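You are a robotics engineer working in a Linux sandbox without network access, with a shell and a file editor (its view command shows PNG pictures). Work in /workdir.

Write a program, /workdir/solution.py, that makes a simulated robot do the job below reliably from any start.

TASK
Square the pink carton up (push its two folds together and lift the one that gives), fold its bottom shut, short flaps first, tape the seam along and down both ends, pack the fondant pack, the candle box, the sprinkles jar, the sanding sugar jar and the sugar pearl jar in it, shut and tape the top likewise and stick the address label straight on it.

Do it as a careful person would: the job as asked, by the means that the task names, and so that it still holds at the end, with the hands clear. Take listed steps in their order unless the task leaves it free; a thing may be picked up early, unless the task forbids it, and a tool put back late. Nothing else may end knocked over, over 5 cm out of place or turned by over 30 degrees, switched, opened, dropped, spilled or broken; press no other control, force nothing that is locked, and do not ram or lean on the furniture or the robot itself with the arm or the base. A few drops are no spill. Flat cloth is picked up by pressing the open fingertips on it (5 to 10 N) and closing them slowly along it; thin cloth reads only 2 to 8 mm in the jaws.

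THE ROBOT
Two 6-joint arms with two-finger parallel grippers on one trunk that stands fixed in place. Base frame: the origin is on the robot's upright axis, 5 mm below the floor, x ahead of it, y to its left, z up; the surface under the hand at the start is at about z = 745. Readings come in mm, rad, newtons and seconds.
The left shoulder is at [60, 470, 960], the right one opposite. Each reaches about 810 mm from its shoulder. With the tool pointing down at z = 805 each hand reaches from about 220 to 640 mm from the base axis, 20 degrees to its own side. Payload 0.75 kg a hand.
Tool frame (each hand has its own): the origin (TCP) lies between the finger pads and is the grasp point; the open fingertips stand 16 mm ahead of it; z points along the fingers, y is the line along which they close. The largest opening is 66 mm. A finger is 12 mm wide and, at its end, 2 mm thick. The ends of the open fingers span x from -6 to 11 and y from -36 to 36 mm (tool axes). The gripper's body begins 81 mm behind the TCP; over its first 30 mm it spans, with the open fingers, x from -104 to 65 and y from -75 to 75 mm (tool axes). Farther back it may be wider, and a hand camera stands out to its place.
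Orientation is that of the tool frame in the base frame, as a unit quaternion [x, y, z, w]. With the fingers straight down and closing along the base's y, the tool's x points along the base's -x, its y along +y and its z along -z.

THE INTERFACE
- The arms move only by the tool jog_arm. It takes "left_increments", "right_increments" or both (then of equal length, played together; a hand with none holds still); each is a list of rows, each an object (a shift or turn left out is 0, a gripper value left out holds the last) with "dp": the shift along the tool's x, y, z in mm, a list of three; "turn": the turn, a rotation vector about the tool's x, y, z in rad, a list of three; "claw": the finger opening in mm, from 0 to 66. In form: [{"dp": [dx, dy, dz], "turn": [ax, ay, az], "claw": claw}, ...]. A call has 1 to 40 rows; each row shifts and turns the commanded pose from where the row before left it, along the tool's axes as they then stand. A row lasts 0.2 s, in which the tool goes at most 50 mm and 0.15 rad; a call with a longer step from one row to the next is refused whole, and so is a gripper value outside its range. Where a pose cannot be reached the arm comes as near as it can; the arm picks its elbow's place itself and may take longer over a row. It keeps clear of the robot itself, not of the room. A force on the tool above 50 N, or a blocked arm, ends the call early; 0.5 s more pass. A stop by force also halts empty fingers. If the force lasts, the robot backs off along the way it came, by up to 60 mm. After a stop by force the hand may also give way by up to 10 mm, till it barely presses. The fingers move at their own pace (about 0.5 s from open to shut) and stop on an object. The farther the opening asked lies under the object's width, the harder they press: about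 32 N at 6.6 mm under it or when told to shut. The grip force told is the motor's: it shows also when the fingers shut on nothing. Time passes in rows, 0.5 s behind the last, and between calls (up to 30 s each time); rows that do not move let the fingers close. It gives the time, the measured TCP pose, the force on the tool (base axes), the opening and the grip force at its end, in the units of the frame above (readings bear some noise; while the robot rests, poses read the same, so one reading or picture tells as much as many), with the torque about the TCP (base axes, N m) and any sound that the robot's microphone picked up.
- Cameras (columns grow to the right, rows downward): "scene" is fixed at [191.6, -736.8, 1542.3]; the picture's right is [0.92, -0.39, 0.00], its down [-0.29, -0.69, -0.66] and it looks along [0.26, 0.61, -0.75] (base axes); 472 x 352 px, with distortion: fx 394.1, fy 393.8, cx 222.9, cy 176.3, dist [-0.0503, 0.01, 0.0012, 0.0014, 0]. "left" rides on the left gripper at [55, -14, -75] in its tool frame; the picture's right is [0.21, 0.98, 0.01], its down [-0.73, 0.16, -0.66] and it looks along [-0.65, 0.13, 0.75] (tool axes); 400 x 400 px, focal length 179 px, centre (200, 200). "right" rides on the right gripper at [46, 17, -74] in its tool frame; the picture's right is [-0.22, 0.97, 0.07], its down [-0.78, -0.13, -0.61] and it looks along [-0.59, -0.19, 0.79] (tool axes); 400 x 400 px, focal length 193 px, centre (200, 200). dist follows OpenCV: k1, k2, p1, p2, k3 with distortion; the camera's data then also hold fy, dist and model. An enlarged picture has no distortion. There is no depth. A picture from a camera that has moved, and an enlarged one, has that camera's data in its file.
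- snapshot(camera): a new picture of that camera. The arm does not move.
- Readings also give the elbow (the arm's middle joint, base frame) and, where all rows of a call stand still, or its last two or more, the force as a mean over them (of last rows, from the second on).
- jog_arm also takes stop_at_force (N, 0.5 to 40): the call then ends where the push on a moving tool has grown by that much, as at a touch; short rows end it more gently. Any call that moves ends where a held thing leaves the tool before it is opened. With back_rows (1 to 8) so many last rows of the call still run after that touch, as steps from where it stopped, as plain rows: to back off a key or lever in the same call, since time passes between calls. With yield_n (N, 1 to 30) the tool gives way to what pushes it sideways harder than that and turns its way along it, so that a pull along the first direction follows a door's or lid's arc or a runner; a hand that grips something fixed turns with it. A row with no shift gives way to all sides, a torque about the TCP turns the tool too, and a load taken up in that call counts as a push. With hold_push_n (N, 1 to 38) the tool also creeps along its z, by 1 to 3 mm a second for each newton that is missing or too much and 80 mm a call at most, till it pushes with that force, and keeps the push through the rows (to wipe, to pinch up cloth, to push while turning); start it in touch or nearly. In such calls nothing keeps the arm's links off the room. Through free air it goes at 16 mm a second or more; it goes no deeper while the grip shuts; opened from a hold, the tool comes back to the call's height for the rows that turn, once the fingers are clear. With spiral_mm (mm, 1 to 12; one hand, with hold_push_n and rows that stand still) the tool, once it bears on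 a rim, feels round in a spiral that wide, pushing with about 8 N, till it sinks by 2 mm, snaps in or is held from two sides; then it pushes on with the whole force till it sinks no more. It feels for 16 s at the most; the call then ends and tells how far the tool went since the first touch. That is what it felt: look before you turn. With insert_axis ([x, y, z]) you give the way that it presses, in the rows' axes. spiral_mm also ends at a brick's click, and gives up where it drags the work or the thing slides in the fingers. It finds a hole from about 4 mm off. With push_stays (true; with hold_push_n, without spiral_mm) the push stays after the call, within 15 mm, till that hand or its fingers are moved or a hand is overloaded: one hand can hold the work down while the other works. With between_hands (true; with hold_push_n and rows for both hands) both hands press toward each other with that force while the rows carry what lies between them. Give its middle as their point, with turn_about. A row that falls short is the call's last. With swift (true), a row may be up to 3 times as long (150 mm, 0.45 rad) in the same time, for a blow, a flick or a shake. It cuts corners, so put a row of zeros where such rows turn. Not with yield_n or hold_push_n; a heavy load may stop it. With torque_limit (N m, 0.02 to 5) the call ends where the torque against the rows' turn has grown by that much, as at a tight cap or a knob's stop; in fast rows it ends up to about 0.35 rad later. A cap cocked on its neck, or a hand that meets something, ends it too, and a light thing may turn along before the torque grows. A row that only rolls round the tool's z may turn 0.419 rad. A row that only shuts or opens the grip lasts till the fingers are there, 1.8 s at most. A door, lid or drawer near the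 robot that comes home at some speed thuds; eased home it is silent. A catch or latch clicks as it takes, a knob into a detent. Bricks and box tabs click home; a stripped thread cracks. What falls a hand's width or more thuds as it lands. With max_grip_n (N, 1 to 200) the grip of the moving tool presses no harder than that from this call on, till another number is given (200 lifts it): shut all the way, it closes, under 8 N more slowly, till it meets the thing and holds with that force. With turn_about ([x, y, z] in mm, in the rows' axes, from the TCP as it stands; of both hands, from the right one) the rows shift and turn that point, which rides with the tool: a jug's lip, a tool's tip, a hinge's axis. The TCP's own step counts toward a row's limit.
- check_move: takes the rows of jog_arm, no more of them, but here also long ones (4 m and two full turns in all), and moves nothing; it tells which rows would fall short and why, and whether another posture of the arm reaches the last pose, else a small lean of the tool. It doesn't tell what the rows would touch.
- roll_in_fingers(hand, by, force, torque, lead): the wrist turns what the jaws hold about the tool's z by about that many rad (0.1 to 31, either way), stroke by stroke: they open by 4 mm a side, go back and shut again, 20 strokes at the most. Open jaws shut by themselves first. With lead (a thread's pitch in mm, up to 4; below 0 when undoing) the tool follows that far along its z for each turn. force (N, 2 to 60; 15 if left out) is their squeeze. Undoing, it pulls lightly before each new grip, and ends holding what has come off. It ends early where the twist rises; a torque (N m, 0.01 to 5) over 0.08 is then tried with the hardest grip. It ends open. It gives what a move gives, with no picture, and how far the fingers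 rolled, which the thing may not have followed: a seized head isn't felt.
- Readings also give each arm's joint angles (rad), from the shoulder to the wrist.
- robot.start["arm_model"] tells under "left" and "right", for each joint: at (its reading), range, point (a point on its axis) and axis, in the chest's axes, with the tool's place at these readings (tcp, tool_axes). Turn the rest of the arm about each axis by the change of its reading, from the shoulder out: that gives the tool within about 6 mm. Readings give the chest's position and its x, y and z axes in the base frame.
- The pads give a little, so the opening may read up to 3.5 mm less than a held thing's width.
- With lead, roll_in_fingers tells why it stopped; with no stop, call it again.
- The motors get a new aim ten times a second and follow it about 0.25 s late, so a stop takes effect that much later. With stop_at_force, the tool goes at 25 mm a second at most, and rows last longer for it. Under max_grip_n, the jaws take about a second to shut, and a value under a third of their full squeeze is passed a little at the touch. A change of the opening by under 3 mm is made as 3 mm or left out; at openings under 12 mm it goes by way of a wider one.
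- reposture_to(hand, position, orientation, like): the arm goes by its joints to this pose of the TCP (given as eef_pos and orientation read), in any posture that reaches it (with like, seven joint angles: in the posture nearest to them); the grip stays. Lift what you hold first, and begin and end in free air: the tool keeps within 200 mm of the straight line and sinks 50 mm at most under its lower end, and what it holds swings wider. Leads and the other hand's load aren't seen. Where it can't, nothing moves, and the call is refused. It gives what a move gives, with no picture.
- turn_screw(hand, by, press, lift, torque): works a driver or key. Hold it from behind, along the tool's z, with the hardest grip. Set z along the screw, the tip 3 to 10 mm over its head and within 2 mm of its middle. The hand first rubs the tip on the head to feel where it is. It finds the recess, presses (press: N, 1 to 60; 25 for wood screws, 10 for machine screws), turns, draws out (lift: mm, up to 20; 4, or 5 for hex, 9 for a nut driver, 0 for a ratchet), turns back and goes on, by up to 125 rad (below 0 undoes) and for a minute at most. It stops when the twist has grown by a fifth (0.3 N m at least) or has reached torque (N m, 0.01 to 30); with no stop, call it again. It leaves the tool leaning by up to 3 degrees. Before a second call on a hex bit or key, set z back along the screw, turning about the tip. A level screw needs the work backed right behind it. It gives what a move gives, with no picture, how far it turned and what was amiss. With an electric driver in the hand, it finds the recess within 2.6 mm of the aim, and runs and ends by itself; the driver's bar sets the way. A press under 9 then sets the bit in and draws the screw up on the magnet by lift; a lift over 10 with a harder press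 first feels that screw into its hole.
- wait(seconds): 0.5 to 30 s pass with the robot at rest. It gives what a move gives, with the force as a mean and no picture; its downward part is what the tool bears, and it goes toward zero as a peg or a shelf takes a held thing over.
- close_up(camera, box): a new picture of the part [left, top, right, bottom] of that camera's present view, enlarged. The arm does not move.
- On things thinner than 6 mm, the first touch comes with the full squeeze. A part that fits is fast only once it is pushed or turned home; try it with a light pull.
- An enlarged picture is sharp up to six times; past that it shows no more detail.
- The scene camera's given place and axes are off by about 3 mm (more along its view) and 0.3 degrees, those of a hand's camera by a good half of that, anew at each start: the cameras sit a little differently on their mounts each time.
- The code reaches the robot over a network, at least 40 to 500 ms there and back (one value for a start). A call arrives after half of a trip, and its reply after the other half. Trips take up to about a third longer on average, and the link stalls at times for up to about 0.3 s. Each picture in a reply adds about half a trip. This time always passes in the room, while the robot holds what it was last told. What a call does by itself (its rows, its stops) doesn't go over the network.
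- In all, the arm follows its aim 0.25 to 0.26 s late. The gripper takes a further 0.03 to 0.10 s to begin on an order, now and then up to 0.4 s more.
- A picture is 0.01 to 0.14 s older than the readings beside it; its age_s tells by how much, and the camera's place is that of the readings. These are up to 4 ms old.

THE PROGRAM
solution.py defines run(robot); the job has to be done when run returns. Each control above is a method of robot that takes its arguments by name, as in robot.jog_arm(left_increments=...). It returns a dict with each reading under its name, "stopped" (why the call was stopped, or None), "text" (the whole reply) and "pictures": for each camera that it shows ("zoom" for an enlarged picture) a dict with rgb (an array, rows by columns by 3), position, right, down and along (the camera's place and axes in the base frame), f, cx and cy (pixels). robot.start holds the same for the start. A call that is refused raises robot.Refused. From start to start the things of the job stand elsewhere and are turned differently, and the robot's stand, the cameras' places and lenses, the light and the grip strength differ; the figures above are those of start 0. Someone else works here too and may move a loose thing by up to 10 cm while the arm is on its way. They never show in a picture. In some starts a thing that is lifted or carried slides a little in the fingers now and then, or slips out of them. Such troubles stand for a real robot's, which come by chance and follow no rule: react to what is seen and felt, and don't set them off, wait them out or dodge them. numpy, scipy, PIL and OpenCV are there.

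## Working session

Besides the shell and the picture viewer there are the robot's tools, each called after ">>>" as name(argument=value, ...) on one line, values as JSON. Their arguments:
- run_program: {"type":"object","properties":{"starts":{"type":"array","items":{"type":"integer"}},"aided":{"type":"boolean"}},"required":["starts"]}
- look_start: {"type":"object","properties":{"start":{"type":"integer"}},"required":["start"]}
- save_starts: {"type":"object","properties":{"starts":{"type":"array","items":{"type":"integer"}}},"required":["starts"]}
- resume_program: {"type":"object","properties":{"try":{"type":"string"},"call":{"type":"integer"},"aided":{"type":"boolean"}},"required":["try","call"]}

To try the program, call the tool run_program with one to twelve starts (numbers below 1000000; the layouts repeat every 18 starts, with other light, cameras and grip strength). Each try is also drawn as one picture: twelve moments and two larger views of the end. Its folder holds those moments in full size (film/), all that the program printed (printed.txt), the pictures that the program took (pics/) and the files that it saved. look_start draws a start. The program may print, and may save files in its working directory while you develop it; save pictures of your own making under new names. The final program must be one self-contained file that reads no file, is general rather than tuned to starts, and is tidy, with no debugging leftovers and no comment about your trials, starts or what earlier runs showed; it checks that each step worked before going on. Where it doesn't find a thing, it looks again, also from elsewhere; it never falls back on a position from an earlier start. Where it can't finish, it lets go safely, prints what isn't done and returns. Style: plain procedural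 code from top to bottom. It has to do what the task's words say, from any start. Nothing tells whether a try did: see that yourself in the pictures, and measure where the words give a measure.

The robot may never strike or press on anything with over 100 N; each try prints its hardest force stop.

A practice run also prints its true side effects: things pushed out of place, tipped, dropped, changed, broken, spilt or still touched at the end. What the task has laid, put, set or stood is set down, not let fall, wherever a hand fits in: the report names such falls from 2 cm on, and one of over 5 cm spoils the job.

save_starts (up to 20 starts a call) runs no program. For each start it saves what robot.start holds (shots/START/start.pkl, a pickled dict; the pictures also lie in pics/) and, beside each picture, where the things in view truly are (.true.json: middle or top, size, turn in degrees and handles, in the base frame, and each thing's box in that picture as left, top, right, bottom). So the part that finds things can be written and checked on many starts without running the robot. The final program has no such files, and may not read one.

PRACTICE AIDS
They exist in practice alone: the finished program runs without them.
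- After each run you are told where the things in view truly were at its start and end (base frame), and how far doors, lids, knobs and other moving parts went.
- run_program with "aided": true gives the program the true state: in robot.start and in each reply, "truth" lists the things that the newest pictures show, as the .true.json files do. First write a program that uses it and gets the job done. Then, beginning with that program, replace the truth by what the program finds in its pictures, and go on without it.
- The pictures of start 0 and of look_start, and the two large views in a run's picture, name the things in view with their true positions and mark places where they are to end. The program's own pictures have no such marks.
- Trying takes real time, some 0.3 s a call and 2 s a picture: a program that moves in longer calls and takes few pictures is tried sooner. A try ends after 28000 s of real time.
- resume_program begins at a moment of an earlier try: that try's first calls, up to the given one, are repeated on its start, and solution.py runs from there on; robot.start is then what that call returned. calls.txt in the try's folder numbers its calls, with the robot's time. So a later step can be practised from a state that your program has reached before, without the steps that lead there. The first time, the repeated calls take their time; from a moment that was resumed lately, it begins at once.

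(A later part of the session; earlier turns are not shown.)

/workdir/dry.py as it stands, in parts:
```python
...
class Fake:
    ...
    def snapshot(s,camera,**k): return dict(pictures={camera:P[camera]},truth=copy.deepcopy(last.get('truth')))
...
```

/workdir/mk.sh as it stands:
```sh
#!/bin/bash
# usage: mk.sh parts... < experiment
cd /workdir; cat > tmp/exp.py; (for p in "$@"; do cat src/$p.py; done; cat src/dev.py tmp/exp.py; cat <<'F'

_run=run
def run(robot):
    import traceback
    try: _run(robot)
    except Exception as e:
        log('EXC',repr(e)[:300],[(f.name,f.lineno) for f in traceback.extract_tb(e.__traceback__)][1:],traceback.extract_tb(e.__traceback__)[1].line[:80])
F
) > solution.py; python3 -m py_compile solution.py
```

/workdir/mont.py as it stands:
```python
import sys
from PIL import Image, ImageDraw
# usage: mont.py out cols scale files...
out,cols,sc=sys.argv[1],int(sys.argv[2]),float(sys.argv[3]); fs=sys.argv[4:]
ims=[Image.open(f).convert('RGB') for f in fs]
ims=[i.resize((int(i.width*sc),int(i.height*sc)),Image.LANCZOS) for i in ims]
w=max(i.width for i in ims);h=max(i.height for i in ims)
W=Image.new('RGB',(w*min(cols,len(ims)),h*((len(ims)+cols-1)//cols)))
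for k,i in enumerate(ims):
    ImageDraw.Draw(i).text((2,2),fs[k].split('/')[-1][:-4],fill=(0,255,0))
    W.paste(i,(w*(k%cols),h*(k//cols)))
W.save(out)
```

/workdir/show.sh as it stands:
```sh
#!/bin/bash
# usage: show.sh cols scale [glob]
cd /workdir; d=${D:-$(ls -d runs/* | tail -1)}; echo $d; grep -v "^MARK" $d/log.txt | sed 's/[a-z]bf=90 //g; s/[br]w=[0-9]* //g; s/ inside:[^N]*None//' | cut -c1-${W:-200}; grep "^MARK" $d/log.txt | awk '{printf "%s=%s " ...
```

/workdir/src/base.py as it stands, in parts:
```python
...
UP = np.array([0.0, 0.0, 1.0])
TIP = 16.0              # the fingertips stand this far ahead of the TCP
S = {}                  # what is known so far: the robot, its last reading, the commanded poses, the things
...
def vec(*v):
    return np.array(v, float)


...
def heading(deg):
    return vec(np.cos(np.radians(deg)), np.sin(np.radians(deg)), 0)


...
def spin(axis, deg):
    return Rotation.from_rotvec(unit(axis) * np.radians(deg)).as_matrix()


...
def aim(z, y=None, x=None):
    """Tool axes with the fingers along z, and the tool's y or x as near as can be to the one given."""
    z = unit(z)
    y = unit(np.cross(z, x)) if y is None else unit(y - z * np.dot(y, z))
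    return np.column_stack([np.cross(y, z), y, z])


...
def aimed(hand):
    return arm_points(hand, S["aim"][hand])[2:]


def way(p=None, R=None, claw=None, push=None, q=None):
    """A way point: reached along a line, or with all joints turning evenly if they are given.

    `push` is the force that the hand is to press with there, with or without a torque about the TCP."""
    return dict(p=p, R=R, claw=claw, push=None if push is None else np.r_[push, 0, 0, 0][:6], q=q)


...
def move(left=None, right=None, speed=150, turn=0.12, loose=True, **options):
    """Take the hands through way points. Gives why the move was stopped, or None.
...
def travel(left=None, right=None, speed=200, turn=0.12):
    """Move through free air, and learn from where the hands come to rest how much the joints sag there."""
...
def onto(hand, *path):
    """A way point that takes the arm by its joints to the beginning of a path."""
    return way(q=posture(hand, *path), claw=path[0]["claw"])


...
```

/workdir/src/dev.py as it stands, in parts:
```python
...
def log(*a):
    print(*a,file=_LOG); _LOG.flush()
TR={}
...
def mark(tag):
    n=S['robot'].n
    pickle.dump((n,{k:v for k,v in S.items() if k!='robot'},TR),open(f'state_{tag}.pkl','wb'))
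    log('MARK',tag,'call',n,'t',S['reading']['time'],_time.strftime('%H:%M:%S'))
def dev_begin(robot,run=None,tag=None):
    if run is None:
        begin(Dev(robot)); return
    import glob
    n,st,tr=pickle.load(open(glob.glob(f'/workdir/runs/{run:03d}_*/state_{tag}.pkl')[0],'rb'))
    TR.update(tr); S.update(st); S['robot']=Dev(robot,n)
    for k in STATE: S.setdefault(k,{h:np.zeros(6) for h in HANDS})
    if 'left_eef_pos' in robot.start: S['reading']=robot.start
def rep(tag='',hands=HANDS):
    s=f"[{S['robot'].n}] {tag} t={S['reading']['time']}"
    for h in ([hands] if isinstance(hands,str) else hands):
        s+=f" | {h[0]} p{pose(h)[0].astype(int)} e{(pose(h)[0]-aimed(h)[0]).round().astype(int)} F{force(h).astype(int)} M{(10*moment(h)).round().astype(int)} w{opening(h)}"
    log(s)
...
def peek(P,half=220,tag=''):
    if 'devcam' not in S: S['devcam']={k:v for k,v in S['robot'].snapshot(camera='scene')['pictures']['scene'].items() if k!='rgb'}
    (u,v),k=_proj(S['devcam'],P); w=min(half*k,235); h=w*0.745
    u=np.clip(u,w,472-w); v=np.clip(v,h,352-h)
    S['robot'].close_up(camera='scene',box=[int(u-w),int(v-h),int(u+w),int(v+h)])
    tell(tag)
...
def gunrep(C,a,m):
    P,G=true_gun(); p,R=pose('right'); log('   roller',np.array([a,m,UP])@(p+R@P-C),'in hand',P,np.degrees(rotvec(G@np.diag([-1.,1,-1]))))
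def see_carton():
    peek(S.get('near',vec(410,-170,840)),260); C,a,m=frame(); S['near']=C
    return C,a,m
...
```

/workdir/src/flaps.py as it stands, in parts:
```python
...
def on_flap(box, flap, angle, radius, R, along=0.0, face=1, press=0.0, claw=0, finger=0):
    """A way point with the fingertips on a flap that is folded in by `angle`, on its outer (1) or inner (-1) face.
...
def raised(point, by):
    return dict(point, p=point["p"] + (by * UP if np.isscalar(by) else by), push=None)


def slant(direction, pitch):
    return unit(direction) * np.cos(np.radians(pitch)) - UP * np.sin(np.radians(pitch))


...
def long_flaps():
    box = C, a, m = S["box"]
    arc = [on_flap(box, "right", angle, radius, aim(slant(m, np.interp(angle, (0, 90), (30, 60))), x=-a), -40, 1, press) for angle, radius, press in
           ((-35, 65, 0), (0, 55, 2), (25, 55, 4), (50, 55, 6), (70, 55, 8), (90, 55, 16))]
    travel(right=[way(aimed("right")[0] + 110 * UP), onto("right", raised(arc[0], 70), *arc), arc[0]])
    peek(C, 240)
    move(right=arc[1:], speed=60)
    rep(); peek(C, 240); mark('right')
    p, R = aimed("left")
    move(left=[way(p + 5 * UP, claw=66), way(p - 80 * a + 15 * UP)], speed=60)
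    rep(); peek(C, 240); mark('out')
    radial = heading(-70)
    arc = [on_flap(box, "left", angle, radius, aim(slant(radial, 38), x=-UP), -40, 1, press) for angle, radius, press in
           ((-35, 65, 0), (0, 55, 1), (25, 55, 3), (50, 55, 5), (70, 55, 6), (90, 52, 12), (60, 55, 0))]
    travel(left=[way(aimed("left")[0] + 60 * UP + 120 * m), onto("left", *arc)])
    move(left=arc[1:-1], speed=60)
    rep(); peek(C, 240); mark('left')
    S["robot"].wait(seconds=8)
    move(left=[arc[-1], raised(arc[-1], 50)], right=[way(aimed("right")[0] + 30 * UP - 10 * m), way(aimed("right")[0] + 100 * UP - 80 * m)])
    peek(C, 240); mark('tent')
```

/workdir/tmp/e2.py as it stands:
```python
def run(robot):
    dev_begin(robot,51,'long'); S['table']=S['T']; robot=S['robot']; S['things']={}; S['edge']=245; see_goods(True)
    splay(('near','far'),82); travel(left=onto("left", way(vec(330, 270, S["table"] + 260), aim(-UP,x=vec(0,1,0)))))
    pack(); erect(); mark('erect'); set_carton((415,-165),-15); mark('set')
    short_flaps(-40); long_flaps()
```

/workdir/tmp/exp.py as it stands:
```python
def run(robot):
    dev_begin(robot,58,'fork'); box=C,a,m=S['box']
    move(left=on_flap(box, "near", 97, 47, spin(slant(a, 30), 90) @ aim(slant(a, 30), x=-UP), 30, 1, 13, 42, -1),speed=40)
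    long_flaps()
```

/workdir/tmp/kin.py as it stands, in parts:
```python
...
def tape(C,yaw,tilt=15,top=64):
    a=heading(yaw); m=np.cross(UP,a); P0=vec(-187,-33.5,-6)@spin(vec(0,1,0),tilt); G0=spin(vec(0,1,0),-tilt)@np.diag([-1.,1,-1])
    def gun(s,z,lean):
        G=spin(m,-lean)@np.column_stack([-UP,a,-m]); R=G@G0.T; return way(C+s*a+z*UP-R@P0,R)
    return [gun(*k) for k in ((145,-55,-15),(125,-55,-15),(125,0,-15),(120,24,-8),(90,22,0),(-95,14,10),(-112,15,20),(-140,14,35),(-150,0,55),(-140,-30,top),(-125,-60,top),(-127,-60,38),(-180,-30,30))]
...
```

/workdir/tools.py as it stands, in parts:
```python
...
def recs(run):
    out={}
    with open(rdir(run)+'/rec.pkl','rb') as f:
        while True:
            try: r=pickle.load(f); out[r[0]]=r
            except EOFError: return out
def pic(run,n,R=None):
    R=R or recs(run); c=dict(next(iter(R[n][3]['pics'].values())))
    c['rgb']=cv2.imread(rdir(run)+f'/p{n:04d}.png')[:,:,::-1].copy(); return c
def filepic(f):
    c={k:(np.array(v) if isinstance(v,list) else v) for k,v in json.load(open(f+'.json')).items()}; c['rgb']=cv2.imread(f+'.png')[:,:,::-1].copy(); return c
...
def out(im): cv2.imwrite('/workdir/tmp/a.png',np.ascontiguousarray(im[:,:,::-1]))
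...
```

View /workdir/tmp/a.png

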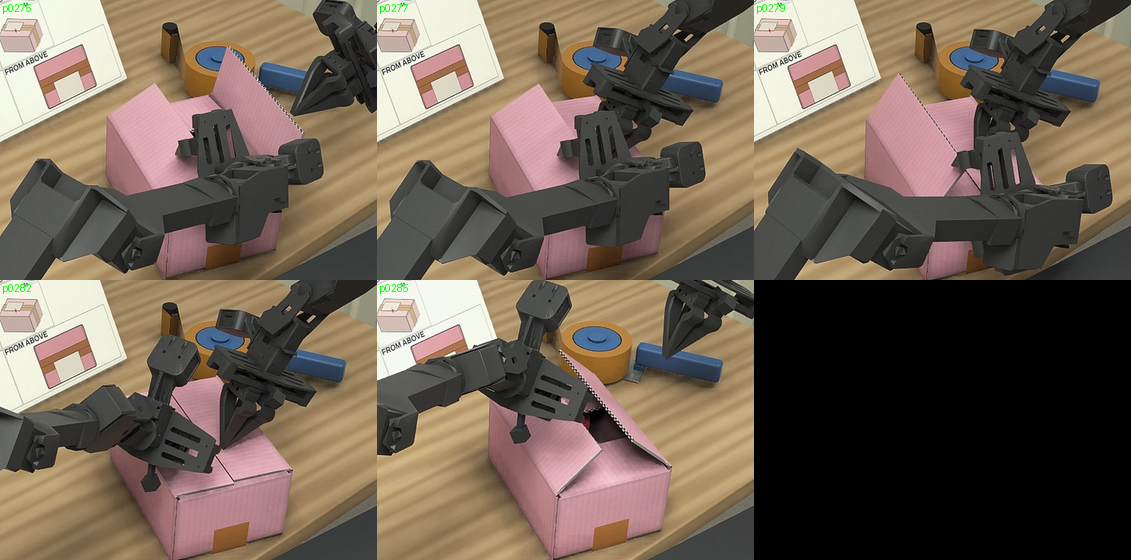

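```bash
cd /workdir; python3 - <<'E'
from tools import *
exec(open('src/dev.py').read().split('OFF6=')[1].split('\n')[0].join(['OFF6=','']))
R=recs(37)
for n in R: print(n,R[n][1],R[n][2].get('camera'))
ims=[]
u=heading(30); v=np.cross(UP,u); H=vec(520,-491,739)
for n in R:
    if R[n][2].get('camera')=='right' and len(ims)<1:
        c=pic(37,n,R); ims.append(cv2.resize(c['rgb'],(500,500)))
c=filepic(sorted(glob.glob('runs/044*/pics/*zoom.png'))[1][:-4]); ims.append(cv2.resize(c['rgb'],(670,500)))
out(np.hstack(ims))
E
python3 mont.py tmp/b.png 4 0.7 $(ls runs/041*/p0*.png | head -3) $(ls runs/043*/p0*.png | head -9)
```

```text
115 jog_arm None
116 jog_arm None
117 close_up scene
118 jog_arm None
119 jog_arm None
120 snapshot right
121 jog_arm None
122 close_up scene
123 snapshot right
124 jog_arm None
125 close_up scene
126 snapshot right
```

View /workdir/tmp/a.png

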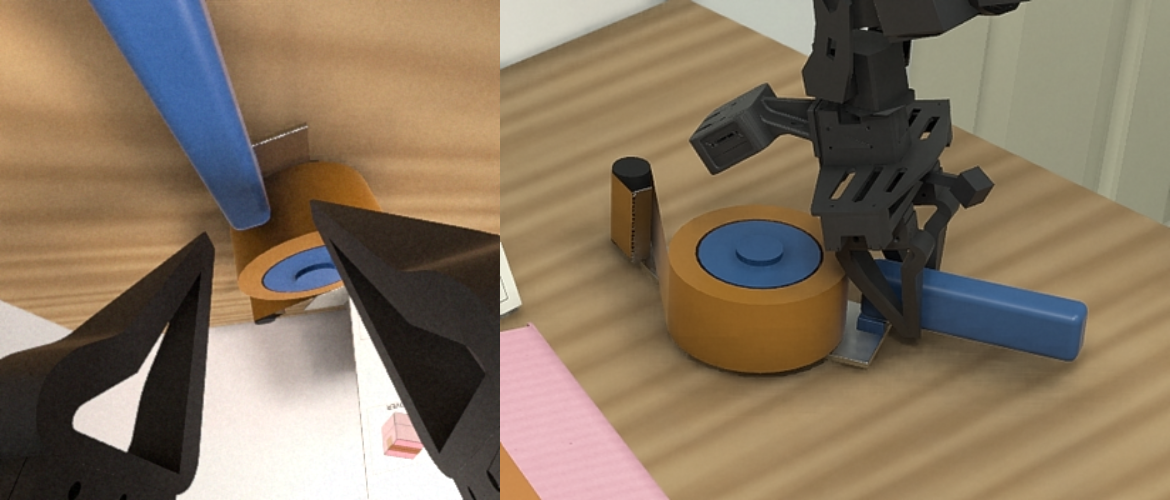

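View /workdir/tmp/b.png

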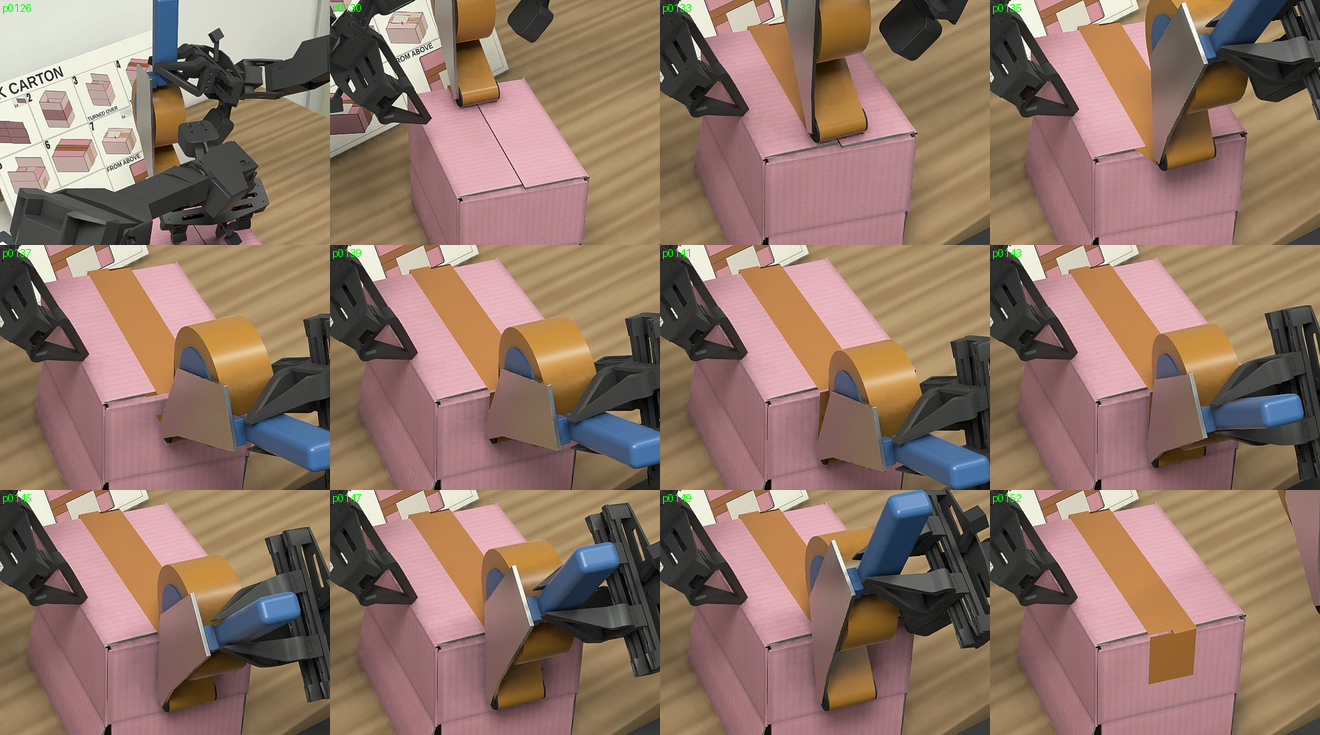

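```bash
cd /workdir; for n in 041 042 043; do echo "## $n"; grep -v "^MARK" runs/${n}*/log.txt | sed 's/TRUE.*carton:/c/; s/pe gun.* t/tilt/; s/inside[^N]*None//' | cut -c1-130; done; sed -n '/^def run(robot)/,/^_run=run/p' runs/042_start6/solution.py | grep "for ww"
```

```text
## 041
  [125] heard: rip
[125]  t=219.2 | r p[ 514  -46 1112] e[ 0  4 -4] F[12  7 -6] M[1 1 2] w21.8
[126]  TRUE bbf=90 fbf=90 lbf=90 rbf=90 btf=-2 ltf=-0 bw=92 lw=87 rw=87  tilt91
   roller [86.2  4.9 17.2] in hand [-174.2  -32.3  -50.4] [  1.4 -13.7  -0.7]
  [127] heard: rip
[127]  t=221.1 | r p[ 498  -46 1112] e[ 3 -1  4] F[8 4 4] M[1 2 1] w21.8
[130]  c[365 -90 865] y-17 t90  tilt91
   roller [66.1  1.7 17.1] in hand [-172.1  -37.   -53.5] [  3.5 -14.2   1.1]
  [131] heard: rip
[131]  t=230.1 | l p[410  51 928] e[-1  7 -1] F[-7  8 22] M[ 2  9 -3] w62.4 | r p[ 494  -43 1111] e[0 3 3] F[6 3 3] M[-1  5  0] w2
  [132] heard: rip, rip, rip
[132]  t=234.8 | r p[ 306    6 1113] e[2 2 2] F[5 5 2] M[2 0 1] w21.7
[133]  c[ 363 -104  865] y-16 t90  tilt89
   roller [-97.2  -7.3  16.5] in hand [-169.9  -36.1  -57.8] [  0.9 -14.7   1.3]
  [134] heard: rip
[134]  t=238.6 | r p[ 182   37 1075] e[1 0 5] F[1 0 0] M[2 3 1] w21.7
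[135]  c[ 363 -104  865] y-16 t90  tilt89
   roller [-103.4   -8.9   17. ] in hand [-172.8  -30.   -57.9] [  0.9 -13.9   1.1]
  [136] heard: rip
[136]  t=241.4 | r p[ 141   49 1043] e[-2  2 14] F[-3  0  6] M[-3 -3 -2] w21.7
[137]  c[ 366 -105  865] y-16 t90  tilt92
   roller [-95.3  -4.6  15.4] in hand [-189.8  -19.1  -64.7] [ -1.3 -16.    0.6]
  [138] heard: rip
[138]  t=243.3 | r p[163  47 996] e[20  0 12] F[-1  0  9] M[ -5 -13  -1] w25.8
[139]  c[ 366 -105  865] y-16 t90  tilt97
   roller [-61.4  18.6  16. ] in hand [-185.3   23.5  -34.7] [ -0.7  -7.2 -14.1]
[140]  t=245.2 | r p[ 182   39 1024] e[16 -2 19] F[-2 -2  2] M[ -1 -14  -1] w25.8
[141]  c[ 366 -105  865] y-16 t90  tilt99
   roller [-55.2  19.9  16. ] in hand [-184.9   23.3  -32.6] [ -0.7  -6.6 -14.4]
[142]  t=246.8 | r p[ 204   36 1045] e[20  0 25] F[-3 -1  2] M[ -3 -12  -2] w25.8
[143]  c[ 366 -105  865] y-16 t90  tilt100
   roller [-48.3  25.1  16.9] in hand [-183.5   22.4  -32.2] [ -0.5  -6.8 -14.3]
[144]  t=248.3 | r p[ 229   27 1066] e[19 -3 34] F[-3 -2  7] M[ -5 -14  -4] w25.8
[145]  c[ 366 -105  865] y-16 t90  tilt102
   roller [-42.5  26.7  18.3] in hand [-181.9   21.8  -33.2] [ -0.5  -7.2 -14.5]
  [146] heard: snap
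[147]  c[ 366 -105  865] y-16 t90  tilt98
## 042
  [134] heard: rip
[134]  t=238.1 | r p[ 196   35 1104] e[-4  3  3] F[ 4 10 -9] M[2 2 1] w21.7
[135]  c[ 363 -104  865] y-16 t90  tilt89
   roller [-142.6   -6.3   18.4] in hand [-171.   -29.8  -58.1] [  1.9 -14.1   0.8]
[136]  t=240.9 | r p[ 156   45 1040] e[-1  2  0] F[0 0 1] M[-1  5  0] w21.7
[137]  c[ 363 -104  865] y-16 t90  tilt89
   roller [-132.4   -6.6  -18.2] in hand [-172.4  -30.1  -56.7] [  1.1 -13.7   1.4]
[138]  t=242.3 | r p[ 171   41 1032] e[5 1 0] F[-4  1  2] M[ 0  8 -2] w22.7
[139]  c[ 368 -105  865] y-15 t90  tilt90
   roller [-127.4   -6.8  -34. ] in hand [-169.6  -44.9  -56.1] [ -1.7 -14.5   5.5]
  [140] heard: snap, rip
[140]  t=244.0 | r p[ 174   41 1004] e[ 7  1 -1] F[-3  2  2] M[0 9 0] w23.1
[141]  c[ 368 -105  865] y-15 t90  tilt90
   roller [-127.2   -7.1  -62.9] in hand [-168.1  -49.5  -54.5] [ -2.1 -14.4   6.8]
  [142] heard: snap
[142]  t=245.9 | r p[ 196   37 1026] e[5 3 4] F[-5  0 -8] M[1 4 1] w23.1
[143]  c[ 371 -105  865] y-14 t90  tilt90
   roller [-130.5   -4.6  -55.2] in hand [-166.6  -50.8  -57.4] [ -1.7 -15.2   7. ]
[144]  t=247.8 | r p[ 217   32 1040] e[1 4 8] F[-7  1 -5] M[ 0  5 -2] w23.1
[145]  c[ 371 -105  865] y-14 t90  tilt90
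   roller [-138.1   -3.8  -50.2] in hand [-164.9  -50.7  -59.5] [ -2.1 -16.1   6.4]
[146]  t=249.4 | r p[ 242   23 1052] e[ 0  3 13] F[-7  1 -3] M[ 0  5 -1] w23.1
[147]  c[ 375 -105  865] y-13 t90  tilt90
   roller [-144.5   -4.6  -45. ] in hand [-164.   -54.3  -61.1] [ -2.2 -16.8   6.8]
[149]  c[ 375 -105  865] y-13 t90  tilt89
## 043
  [134] heard: rip
[134]  t=238.3 | r p[ 182   38 1098] e[-4  3  3] F[ 3  9 -8] M[0 3 0] w21.7
[135]  c[ 363 -104  865] y-16 t90  tilt89
   roller [-143.8   -6.    17.2] in hand [-171.2  -31.6  -58.2] [  1.6 -14.1   1.5]
[136]  t=242.2 | r p[118  55 994] e[1 1 0] F[1 0 1] M[-2  4  0] w21.7
[137]  c[ 363 -104  865] y-16 t90  tilt89
   roller [-134.2   -6.8  -26.2] in hand [-174.   -28.1  -56.5] [  0.5 -13.8   1.4]
  [138] heard: rip
[138]  t=243.6 | r p[128  52 988] e[-3  2  0] F[-4  2  2] M[-1  6 -2] w21.8
[139]  c[ 373 -105  865] y-14 t90  tilt89
   roller [-125.1   -5.6  -34. ] in hand [-173.4  -31.   -57.3] [  0.3 -14.2   2.1]
  [140] heard: rip
[140]  t=245.2 | r p[132  51 962] e[ 0  1 -2] F[-5 -3  2] M[0 8 0] w22.0
[141]  c[ 374 -105  865] y-13 t90  tilt89
   roller [-124.4   -9.2  -63.8] in hand [-172.   -35.6  -58.8] [ -0.6 -15.    3.2]
[142]  t=247.1 | r p[156  46 982] e[ 4  1 -5] F[ -2   9 -11] M[ 4  6 -1] w22.3
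[143]  c[ 374 -105  865] y-13 t90  tilt89
   roller [-124.7   -9.4  -68. ] in hand [-169.7  -39.8  -57.7] [ -1.1 -15.    4.2]
[144]  t=248.8 | r p[175  40 998] e[ 5  1 -6] F[ -3   4 -11] M[4 4 0] w22.3
[145]  c[ 374 -105  865] y-13 t90  tilt89
   roller [-124.   -10.3  -66.5] in hand [-168.8  -40.1  -57.5] [ -0.8 -14.8   4.3]
[146]  t=250.5 | r p[ 191   37 1019] e[1 2 2] F[ -4   1 -10] M[2 3 1] w22.3
[147]  c[ 374 -105  865] y-13 t90  tilt89
   roller [-129.6   -7.4  -58.9] in hand [-168.   -42.2  -58.2] [ -0.2 -15.1   4.5]
[148]  t=252.2 | r p[ 213   31 1037] e[-3  4  7] F[-7  0 -6] M[ 1  5 -1] w22.3
[149]  c[ 374 -105  865] y-13 t90  tilt90
   roller [-135.5   -4.3  -52.3] in hand [-167.8  -42.1  -58. ] [ -1.8 -15.6   4. ]
  [150] heard: snap
[152]  c[ 374 -105  865] y-13 t90  tilt89
  [154] left hand out of reach, approached as far as the arm can: row 15 (row 15: the arm can't take that pose from this posture; 
EXC Failed('a hand was stopped on its way: out of reach') [('run', 445), ('travel', 279)] R=aim(-m-.5*UP+.0*a,x=a); travel(left=on
    for ww in ([gun(-112,15,20,(-1,-2)),gun(-140,14,30,(-1,0))],[gun(-140,0,46,(-1,0)),gun(-134,-20,48,(0,-1))],[gun(-125,-28,48,(3,-1))],[gun(-125,-55,48,(4,-2))],[gun(-126,-55,38,(4,-2))],[gun(-130,-57,28,(4,-2))],[gun(-134,-57,18,(4,-2))]):
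```

```bash
cd /workdir; cat > src/tape.py <<'E'


# ---------------------------------------------------------------- the tape gun

GUN_TILT = spin(vec(0, 1, 0), 20)
ROLLER = vec(-183, -33.5, -8) @ GUN_TILT           # in the tool frame
GUN_AXES = GUN_TILT.T @ np.diag([-1.0, 1, -1])


def gun_ways(lift):
    """Way points that roll the gun, which lies on its side, up onto its roller."""
    handle, u = S["gun"]
    v, ways = np.cross(UP, u), []
    R, p, foot = aim(-UP, x=-u) @ GUN_TILT, handle + 45 * u - 6 * UP, handle + 232 * u - 40 * v - 29 * UP
    for t in np.linspace(0, 1, 5):
        Q = spin(UP, -50 * t) @ spin(v, 20 * t) @ spin(u, 70 * t)
        ways.append(way(vec(p[0] - 100 * t, p[1], S["table"] + (Q @ (p - foot))[2] + lift * t), Q @ R))
    return ways


def take_gun():
    ways = gun_ways(0)
    travel(right=onto("right", dict(raised(ways[0], 100), claw=45), *ways))
    move(right=[ways[0], way(claw=0), way()], speed=80, max_grip_n=200)
    rep('gun', 'right')
    move(right=ways[1:] + [raised(ways[-1], 170)], speed=100)


def return_gun():
    ways = gun_ways(12)[::-1]
    travel(right=onto("right", raised(ways[0], 170), *ways))
    move(right=ways + [way(claw=45), way(), raised(ways[-1], 120)], speed=100)


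def hold_seam():
    box = C, a, m = S["box"]
    R = aim(slant(spin(UP, -25) @ a, 42), x=-UP)
    p = C + 10 * a + 3 * UP - TIP * R[:, 2]
    move(left=[way(aimed("left")[0] + 45 * UP + 30 * m), way(p + 60 * UP + 25 * m, R, 62), way(p + 25 * UP + 5 * m), way(p, push=-24 * UP)], speed=80)
    rep('hold'); peek(C, 240)
    travel(right=[way(aimed("right")[0] + 40 * UP - 40 * m), way(aimed("right")[0] + 80 * UP - 160 * m)])


def roll_tape():
    box = C, a, m = see_carton()

    def gun(s, z, lean, ahead=0, up=0):
        R, push = spin(m, -lean) @ np.column_stack([-UP, a, -m]) @ GUN_AXES.T, ahead * a + up * UP
        return way(C + s * a + z * UP - R @ ROLLER, R, push=np.r_[push, np.cross(R @ ROLLER / 1000, push)])

    far = [gun(150, -62, -15), gun(125, -62, -15, -3), gun(125, -62, -15, -3), gun(125, 0, -15, -2, 2), gun(120, 24, -8, -1, 2), gun(90, 22, 0, -1),
           gun(85, 14, 0, -1, -6), gun(75, 14, 0, -1, -8)]
    near = [gun(-95, 14, 10, -1, -8), gun(-112, 15, 20, -1, -2), gun(-138, 14, 35, -1), gun(-142, 0, 52, -1), gun(-135, -18, 59, 0, -1),
            gun(-125, -24, 59, 2, -1), gun(-125, -50, 59, 3, -2)]
    cut = [gun(-126, -50, 42, 3, -2), gun(-130, -50, 30, 3, -2), gun(-180, -20, 30), gun(-190, 60, 0)]
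    travel(right=[onto("right", raised(far[0], 30 * UP - 130 * m), *far, *near, *cut), far[0]])
    rp = lambda P=C: (rep(), peek(P, 240), 'blue tape gun' in TR and gunrep(C, a, m))
    rp(C + 100 * a + 50 * UP); mark('pre')
    move(right=far[1:], speed=40); rp(C + 50 * a + 50 * UP)
    R = aim(slant(heading(-90), 52), x=a)
    anchor = on_flap(box, "left", 90, 18, R, -30, 1, 16)
    travel(left=[way(aimed("left")[0] + 40 * UP - 20 * a), way(aimed("left")[0] + 50 * UP - 40 * a + 80 * m), onto("left", raised(anchor, 40 * UP + 20 * m), anchor)])
    move(left=[raised(anchor, 10), anchor], speed=60); rp(); mark('anchor')
    log(move(right=near, speed=50)); rp(C - 100 * a)
    log(move(right=cut, speed=50)); rp(C - 100 * a)
    travel(left=raised(anchor, 70 * UP + 100 * m), right=raised(cut[-1], 50 * a - 150 * m)); mark('cut')
E
./mk.sh base flaps goods tape <<'E'
def run(robot):
    dev_begin(robot,59,'left'); S['gun']=vec(524,-481,S['table']+29),heading(31)
    hold_seam(); mark('hold'); take_gun(); roll_tape(); return_gun(); peek(S['gun'][0],250); see_carton(); mark('taped')
    R=aim(-UP+.5*S['box'][2],x=S['box'][1]); travel(right=onto('right',way(S['box'][0]+150*S['box'][1]+40*UP,R,66))); S['robot'].snapshot(camera='right'); mark('seen')
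E
python3 dry.py 59 282
```

```text
dry ok
```

>>> resume_program(try="059_start6", call=282, aided=true)

```text
start 6: the program ran to its end; ended at 667 s after 26 calls; force stops 0; side effects: order carton back top is still touched; picture: runs/060_start6/film.png
truly, at the start (base frame, mm): pink carton middle [432.0, -75.0, 740.0], turned -91.0 degrees; fondant pack middle [306.0, 216.0, 754.0], turned 5.0 degrees; pink carton inside top [387.0, -74.0, 817.0], turned -91.0 degrees; candle box middle [445.0, 245.0, 751.0], turned 86.0 degrees; sprinkles jar middle [333.0, 128.0, 772.0], turned -109.0 degrees; sanding sugar jar middle [458.0, 92.0, 772.0], turned 113.0 degrees; sugar pearl jar middle [368.0, 320.0, 772.0], turned 46.0 degrees; address label middle [582.0, 206.0, 813.0], turned -80.0 degrees; pink carton left bottom flap middle [348.0, -38.0, 747.0], turned to 0.0 degrees (shut 90.0, open 0.0); pink carton front bottom flap middle [343.0, -73.0, 740.0], turned to 0.0 degrees (shut 90.0, open 0.0); pink carton back bottom flap middle [339.0, -223.0, 749.0], turned to 0.0 degrees (shut 90.0, open 0.0); pink carton left wall middle [433.0, -40.0, 747.0], turned to 2.0 degrees (shut 90.0, open 0.0); pink carton back wall middle [428.0, -225.0, 749.0], turned to 178.0 degrees (shut 90.0, open 0.0); pink carton left top flap middle [518.0, -42.0, 747.0], turned to 0.0 degrees (shut 90.0, open 0.0); pink carton front top flap middle [521.0, -78.0, 740.0], turned to 0.0 degrees (shut 90.0, open 0.0); label feeder middle [608.0, 210.0, 776.0], turned -80.0 degrees
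truly, at the end (base frame, mm): pink carton middle [429.0, 93.0, 791.0], turned -12.0 degrees; candle box middle [417.0, 15.0, 785.0], turned 76.0 degrees; sugar pearl jar middle [481.0, -7.0, 779.0], turned -165.0 degrees; address label middle [582.0, 206.0, 813.0], turned -80.0 degrees; pink carton back top flap middle [407.0, -35.0, 871.0], turned to 40.2 degrees (shut 90.0, open 0.0); pink carton front top flap middle [423.0, 65.0, 867.0], turned to 47.4 degrees (shut 90.0, open 0.0); pink carton right top flap middle [487.0, 0.0, 839.0], turned to 88.3 degrees (shut 90.0, open 0.0); pink carton left top flap middle [343.0, 34.0, 838.0], turned to 88.5 degrees (shut 90.0, open 0.0); pink carton back wall middle [402.0, -59.0, 791.0], turned to 92.3 degrees (shut 90.0, open 0.0); pink carton right wall middle [524.0, -7.0, 791.0], turned to 87.7 degrees (shut 90.0, open 0.0); pink carton left wall middle [306.0, 41.0, 791.0], turned to 87.7 degrees (shut 90.0, open 0.0); pink carton right bottom flap middle [487.0, 0.0, 744.0], turned to 89.7 degrees (shut 90.0, open 0.0); blue tape gun middle [601.0, -407.0, 767.0], turned 30.0 degrees; leaflet middle [783.0, -65.0, 871.0], turned -82.0 degrees; label feeder middle [608.0, 210.0, 776.0], turned -80.0 degrees
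truly, parts that move: pink carton left bottom flap turns from 90 (shut) to 0 (open) degrees: 0 at the start, 0 to 0 on the way, 0 at the end; pink carton front bottom flap turns from 90 (shut) to 0 (open) degrees: 0 at the start, 0 to 90.1 on the way, 90 at the end; pink carton back bottom flap turns from 90 (shut) to 0 (open) degrees: 0 at the start, 0 to 0 on the way, 0 at the end; pink carton left wall turns from 90 (shut) to 0 (open) degrees: 2 at the start, 2 to 88 on the way, 87.7 at the end; pink carton back wall turns from 90 (shut) to 0 (open) degrees: 178 at the start, 92 to 178 on the way, 92.3 at the end; pink carton left top flap turns from 90 (shut) to 0 (open) degrees: 0 at the start, 0 to 95.4 on the way, 88.5 at the end; pink carton front top flap turns from 90 (shut) to 0 (open) degrees: 0 at the start, -12.9 to 90.3 on the way, 47.4 at the end; pink carton right top flap turns from 90 (shut) to 0 (open) degrees: 95.5 at the start, 88.2 to 96.9 on the way, 88.3 at the end
```

```bash
cd /workdir; ./show.sh 4 0.75
```

```text
runs/060_start6
[283] hold t=595.6 | l p[ 425 -144  860] e[13 10  6] F[-1  6 23] M[ 8 -6  4] w64.5 | r p[ 368 -182  851] e[ 2 -3 -6] F[ 0 -4  6] M[ 0  1 -2] w0.0
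[284]  TRUE btf=58 ftf=90 ltf=90 rtf=90 lw=88 carton:[ 385 -248  791] y160 t90 pe gun:[ 597 -419  767] y31 t0
[287] gun t=603.5 | r p[ 560 -456  759] e[-2  1 -2] F[0 0 8] M[ 2  3 -1] w22.3
[289]  TRUE btf=62 ftf=78 ltf=89 rtf=89 lw=88 carton:[ 380 -250  791] y158 t90 pe gun:[ 515 -468 1001] y-18 t71
[290]  t=614.3 | l p[ 423 -147  859] e[11  7  5] F[-2  8 23] M[ 5 -2  2] w63.4 | r p[ 616 -244  940] e[0 0 0] F[-10  -2   2] M[1 0 2] w21.8
[291]  TRUE btf=62 ftf=78 ltf=89 rtf=89 lw=88 carton:[ 380 -250  791] y158 t90 pe gun:[ 619 -241  895] y161 t90
   roller [132.   17.1 -63. ] in hand [-171.   -38.6  -57.1] [ -0.1 -19.8   1. ]
  [292] heard: rip, snap, rip
[292]  t=621.1 | l p[ 423 -147  859] e[11  7  5] F[-2  9 24] M[ 4 -2  1] w63.4 | r p[ 517 -227 1039] e[  7 -16   2] F[13 -1  0] M[-5 -7  0] w23.7
[293]  TRUE btf=62 ftf=78 ltf=89 rtf=89 lw=88 carton:[ 380 -250  791] y158 t90 pe gun:[ 541 -233  997] y-2 t94
   roller [119.5  10.3  11.1] in hand [-180.9   -6.7  -50.8] [  2.6 -15.8  -7.9]
  [294] heard: snap
[295]  t=630.2 | l p[415 -99 881] e[0 0 0] F[ 6 -3 33] M[-2  6  3] w8.7 | r p[ 504 -211 1030] e[0 0 0] F[ 4  0 -4] M[2 0 0] w21.8
[296]  TRUE btf=46 ftf=47 ltf=88 rtf=88 lw=88 carton:[398   6 791] y6 t90 pe gun:[ 521 -213  983] y62 t93
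   roller [70.1 17.1  2.8] in hand [-181.   -33.9  -48. ] [  1.  -15.1  -0.5]
  [298] right hand out of reach, approached as far as the arm can: row 9 (row 9: the arm would meet the robot's body; short by 10.0 mm and 0.0 rad)
out of reach
[298]  t=641.9 | l p[422 -93 880] e[0 0 0] F[ 6  0 33] M[ 1 14 -2] w8.4 | r p[172 -68 942] e[0 0 0] F[-11 -14  19] M[-11 -17 -19] w25.5
[299]  TRUE btf=47 ftf=48 ltf=88 rtf=88 lw=88 carton:[409  13 791] y4 t90 pe gun:[ 227 -100  954] y-25 t100
   roller [-73.3   7.6  31.2] in hand [-182.8   17.   -74.5] [ -3.6 -22.1 -13. ]
None
[300]  t=648.5 | l p[423 -91 878] e[ 1  1 -2] F[ 4  2 30] M[-6  8  0] w7.7 | r p[ 283 -106 1067] e[ 19   5 -17] F[ -1   0 -11] M[ 0  0 -1] w22.7
[301]  TRUE btf=48 ftf=49 ltf=89 rtf=88 lw=88 carton:[422  15 791] y-2 t90 pe gun:[ 288 -116 1003] y-150 t81
   roller [-200.3  -14.1   33.7] in hand [-176.9  -51.   -88.8] [  4.5 -26.    6.2]
[305]  TRUE btf=40 ftf=47 ltf=88 rtf=88 lw=88 carton:[429  92 791] y-12 t90 pe gun:[ 601 -407  767] y30 t0
[306]  TRUE btf=40 ftf=47 ltf=88 rtf=88 lw=88 carton:[429  92 791] y-12 t90 pe gun:[ 601 -407  767] y30 t0
hold=285 pre=291 anchor=296 cut=302 taped=306 seen=308 
```

View /workdir/tmp/a.png

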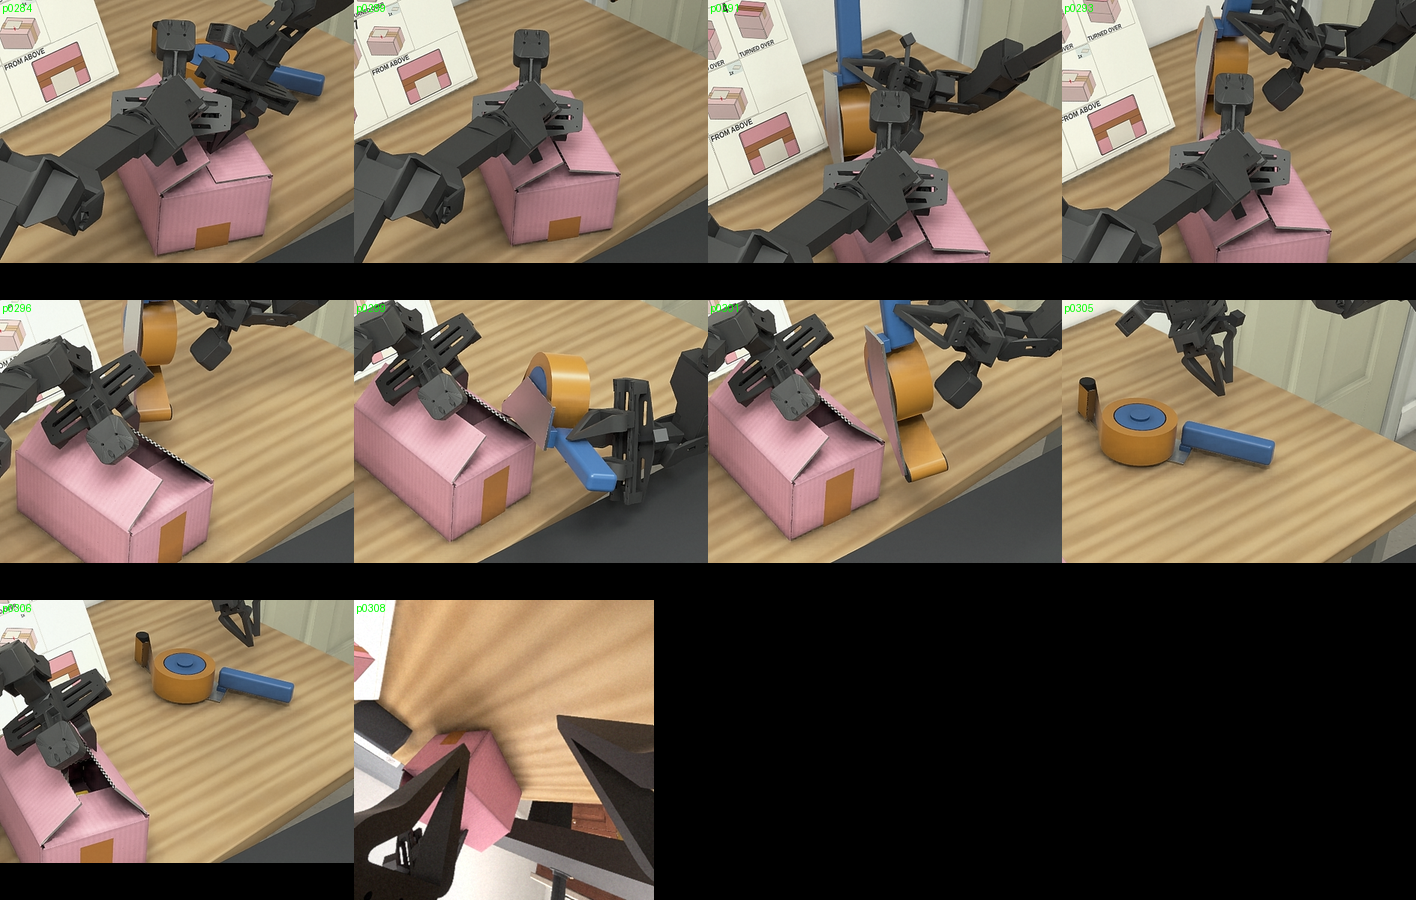

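```bash
cd /workdir; python3 - <<'E'
s=open('src/flaps.py').read()
s=s[:s.index('    radial = heading(-70)')]+'''

def hold_seam():
    box = C, a, m = see_carton()
    R = aim(slant(spin(UP, -30) @ a, 42), x=-UP)
    arc = [on_flap(box, "left", angle, radius, R, 30, 1, press, 66, 1) for angle, radius, press in
           ((-25, 65, 0), (15, 52, 1), (45, 48, 3), (70, 47, 6), (90, 47, 24))]
    travel(left=[way(aimed("left")[0] + 90 * UP + 20 * m), onto("left", raised(arc[0], 30), *arc), arc[0]])
    move(left=arc[1:], speed=60)
    rep('hold'); peek(C, 240)
    travel(right=[way(aimed("right")[0] + 40 * UP - 40 * m), way(aimed("right")[0] + 80 * UP - 160 * m)])
'''
open('src/flaps.py','w').write(s)
s=open('src/tape.py').read()
s=s[:s.index('def hold_seam')]+s[s.index('def roll_tape'):]
s=s.replace("gun(-125, -24, 59, 2, -1), gun(-125, -50, 59, 3, -2)]","gun(-125, -24, 59, 2, -1), gun(-125, -32, 59, 2, -2), gun(-125, -48, 54, 2, -2)]").replace("gun(-126, -50, 42, 3, -2), gun(-130, -50, 30, 3, -2)","gun(-126, -48, 42, 2, -2), gun(-130, -48, 30, 2, -2)")
open('src/tape.py','w').write(s)
E
sed "s/59,'left'/59,'out'/" tmp/exp.py > tmp/e2.py; ./mk.sh base flaps goods tape < tmp/e2.py; python3 dry.py 59 279
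```

```text
dry ok
```

>>> resume_program(try="059_start6", call=279, aided=true)

```text
start 6: the program ran to its end; ended at 661 s after 28 calls; force stops 0; side effects: none; picture: runs/061_start6/film.png
truly, at the start (base frame, mm): pink carton middle [432.0, -75.0, 740.0], turned -91.0 degrees; fondant pack middle [306.0, 216.0, 754.0], turned 5.0 degrees; pink carton inside top [387.0, -74.0, 817.0], turned -91.0 degrees; candle box middle [445.0, 245.0, 751.0], turned 86.0 degrees; sprinkles jar middle [333.0, 128.0, 772.0], turned -109.0 degrees; sanding sugar jar middle [458.0, 92.0, 772.0], turned 113.0 degrees; sugar pearl jar middle [368.0, 320.0, 772.0], turned 46.0 degrees; address label middle [582.0, 206.0, 813.0], turned -80.0 degrees; pink carton left bottom flap middle [348.0, -38.0, 747.0], turned to 0.0 degrees (shut 90.0, open 0.0); pink carton front bottom flap middle [343.0, -73.0, 740.0], turned to 0.0 degrees (shut 90.0, open 0.0); pink carton back bottom flap middle [339.0, -223.0, 749.0], turned to 0.0 degrees (shut 90.0, open 0.0); pink carton left wall middle [433.0, -40.0, 747.0], turned to 2.0 degrees (shut 90.0, open 0.0); pink carton back wall middle [428.0, -225.0, 749.0], turned to 178.0 degrees (shut 90.0, open 0.0); pink carton left top flap middle [518.0, -42.0, 747.0], turned to 0.0 degrees (shut 90.0, open 0.0); pink carton front top flap middle [521.0, -78.0, 740.0], turned to 0.0 degrees (shut 90.0, open 0.0); label feeder middle [608.0, 210.0, 776.0], turned -80.0 degrees
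truly, at the end (base frame, mm): pink carton middle [374.0, -210.0, 791.0], turned 162.0 degrees; address label middle [582.0, 206.0, 813.0], turned -80.0 degrees; pink carton left top flap middle [465.0, -161.0, 837.0], turned to 89.9 degrees (shut 90.0, open 0.0); pink carton left wall middle [502.0, -171.0, 791.0], turned to 87.9 degrees (shut 90.0, open 0.0); pink carton back top flap middle [405.0, -99.0, 841.0], turned to 90.2 degrees (shut 90.0, open 0.0); pink carton back wall middle [417.0, -63.0, 791.0], turned to 92.1 degrees (shut 90.0, open 0.0); pink carton right top flap middle [326.0, -113.0, 837.0], turned to 90.0 degrees (shut 90.0, open 0.0); pink carton front top flap middle [386.0, -174.0, 841.0], turned to 90.3 degrees (shut 90.0, open 0.0); pink carton right wall middle [289.0, -102.0, 791.0], turned to 87.9 degrees (shut 90.0, open 0.0); pink carton right bottom flap middle [326.0, -113.0, 744.0], turned to 89.7 degrees (shut 90.0, open 0.0); blue tape gun middle [599.0, -403.0, 767.0], turned 28.0 degrees; leaflet middle [783.0, -65.0, 871.0], turned -82.0 degrees; label feeder middle [608.0, 210.0, 776.0], turned -80.0 degrees
truly, parts that move: pink carton left bottom flap turns from 90 (shut) to 0 (open) degrees: 0 at the start, 0 to 0 on the way, 0 at the end; pink carton front bottom flap turns from 90 (shut) to 0 (open) degrees: 0 at the start, 0 to 90.1 on the way, 90 at the end; pink carton back bottom flap turns from 90 (shut) to 0 (open) degrees: 0 at the start, 0 to 0 on the way, 0 at the end; pink carton left wall turns from 90 (shut) to 0 (open) degrees: 2 at the start, 2 to 87.9 on the way, 87.9 at the end; pink carton back wall turns from 90 (shut) to 0 (open) degrees: 178 at the start, 92.1 to 178 on the way, 92.1 at the end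; pink carton left top flap turns from 90 (shut) to 0 (open) degrees: 0 at the start, 0 to 95.4 on the way, 89.9 at the end; pink carton front top flap turns from 90 (shut) to 0 (open) degrees: 0 at the start, -12.9 to 90.3 on the way, 90.3 at the end; pink carton right top flap turns from 90 (shut) to 0 (open) degrees: 95.5 at the start, 89.7 to 96.9 on the way, 90 at the end
```

```bash
cd /workdir; ./show.sh 4 0.75
```

```text
runs/061_start6
[280]  TRUE btf=34 ftf=90 ltf=90 rtf=90 lw=88 carton:[ 383 -238  791] y164 t90 pe gun:[ 597 -419  767] y31 t0
[282] hold t=589.5 | l p[ 416 -152  858] e[11  6  4] F[-6 19 21] M[-7  1 -8] w62.9 | r p[ 369 -183  851] e[ 2 -5 -6] F[ 0 -8  5] M[ 7  1 -2] w0.0
[283]  TRUE btf=79 ftf=90 ltf=90 rtf=90 lw=88 carton:[ 393 -248  791] y165 t90 pe gun:[ 597 -419  767] y31 t0
[286] gun t=597.6 | r p[ 561 -455  758] e[-1  2 -4] F[2 0 5] M[1 5 0] w22.3
[288]  TRUE btf=90 ftf=90 ltf=90 rtf=90 lw=88 carton:[ 392 -249  791] y166 t90 pe gun:[ 514 -467 1004] y-17 t70
[289]  t=607.9 | l p[ 410 -155  853] e[ 5  3 -2] F[-4 11 18] M[-1  0  0] w65.8 | r p[ 623 -212  937] e[0 0 0] F[-12  -1   2] M[1 0 2] w21.7
[290]  TRUE btf=90 ftf=90 ltf=90 rtf=90 lw=88 carton:[ 392 -249  791] y166 t90 pe gun:[ 627 -210  891] y170 t90
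   roller [131.9  13.3 -68.4] in hand [-171.8  -36.1  -59.8] [  1.9 -19.7   1. ]
  [291] heard: rip, snap, rip, rip
[291]  t=614.8 | l p[ 410 -155  853] e[ 5  3 -2] F[-3 11 18] M[-1  0  0] w65.8 | r p[ 517 -197 1041] e[ 1 -4  3] F[8 1 3] M[-2  3  1] w21.7
[292]  TRUE btf=90 ftf=90 ltf=90 rtf=90 lw=88 carton:[ 387 -248  791] y166 t90 pe gun:[ 532 -200  996] y107 t92
   roller [73.3 11.1 16.5] in hand [-175.   -35.5  -57.8] [  0.1 -18.3   0.1]
[294]  t=623.7 | l p[394 -94 850] e[ 0  5 -7] F[ 2 -1 18] M[-2  2  2] w0.0 | r p[ 515 -196 1041] e[ 0 -3  3] F[ 3 -1  3] M[0 4 0] w21.7
[295]  TRUE btf=90 ftf=90 ltf=90 rtf=90 lw=88 carton:[ 387 -248  791] y166 t90 pe gun:[ 530 -199  996] y106 t91
   roller [71.4  8.5 17.3] in hand [-173.   -36.5  -60.1] [  1.  -18.9   0.5]
  [296] heard: rip, rip, rip, rip
  [297] heard: rip
None
[297]  t=635.4 | l p[394 -94 850] e[ 0  5 -7] F[ 2 -1 19] M[-1  1  0] w0.0 | r p[164 -99 931] e[-1  2  3] F[-6 -2  3] M[-1  5 -2] w22.3
[298]  TRUE btf=90 ftf=90 ltf=90 rtf=90 lw=88 carton:[ 387 -248  791] y166 t90 pe gun:[ 212 -117  918] y-11 t91
   roller [-134.5   10.8  -52.1] in hand [-170.6  -41.4  -62.9] [ -0.8 -18.2   4.4]
  [299] heard: snap
None
[299]  t=641.8 | l p[394 -94 850] e[ 0  5 -7] F[ 2  0 20] M[-2  1  0] w0.0 | r p[ 258 -130 1094] e[-1 -4 10] F[  0   1 -13] M[ 2 -1  0] w22.3
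[300]  TRUE btf=90 ftf=90 ltf=90 rtf=90 lw=88 carton:[ 387 -248  791] y166 t90 pe gun:[ 270 -140 1046] y141 t92
   roller [-203.2    1.4   69.9] in hand [-170.6  -46.6  -66.6] [ -0.  -18.7   4.1]
[304]  TRUE btf=90 ftf=90 ltf=90 rtf=90 lw=88 carton:[ 374 -210  791] y162 t90 pe gun:[ 599 -403  767] y28 t0
[305]  TRUE btf=90 ftf=90 ltf=90 rtf=90 lw=88 carton:[ 374 -210  791] y162 t90 pe gun:[ 599 -403  767] y28 t0
hold=284 pre=290 anchor=295 cut=301 taped=305 seen=307 
```

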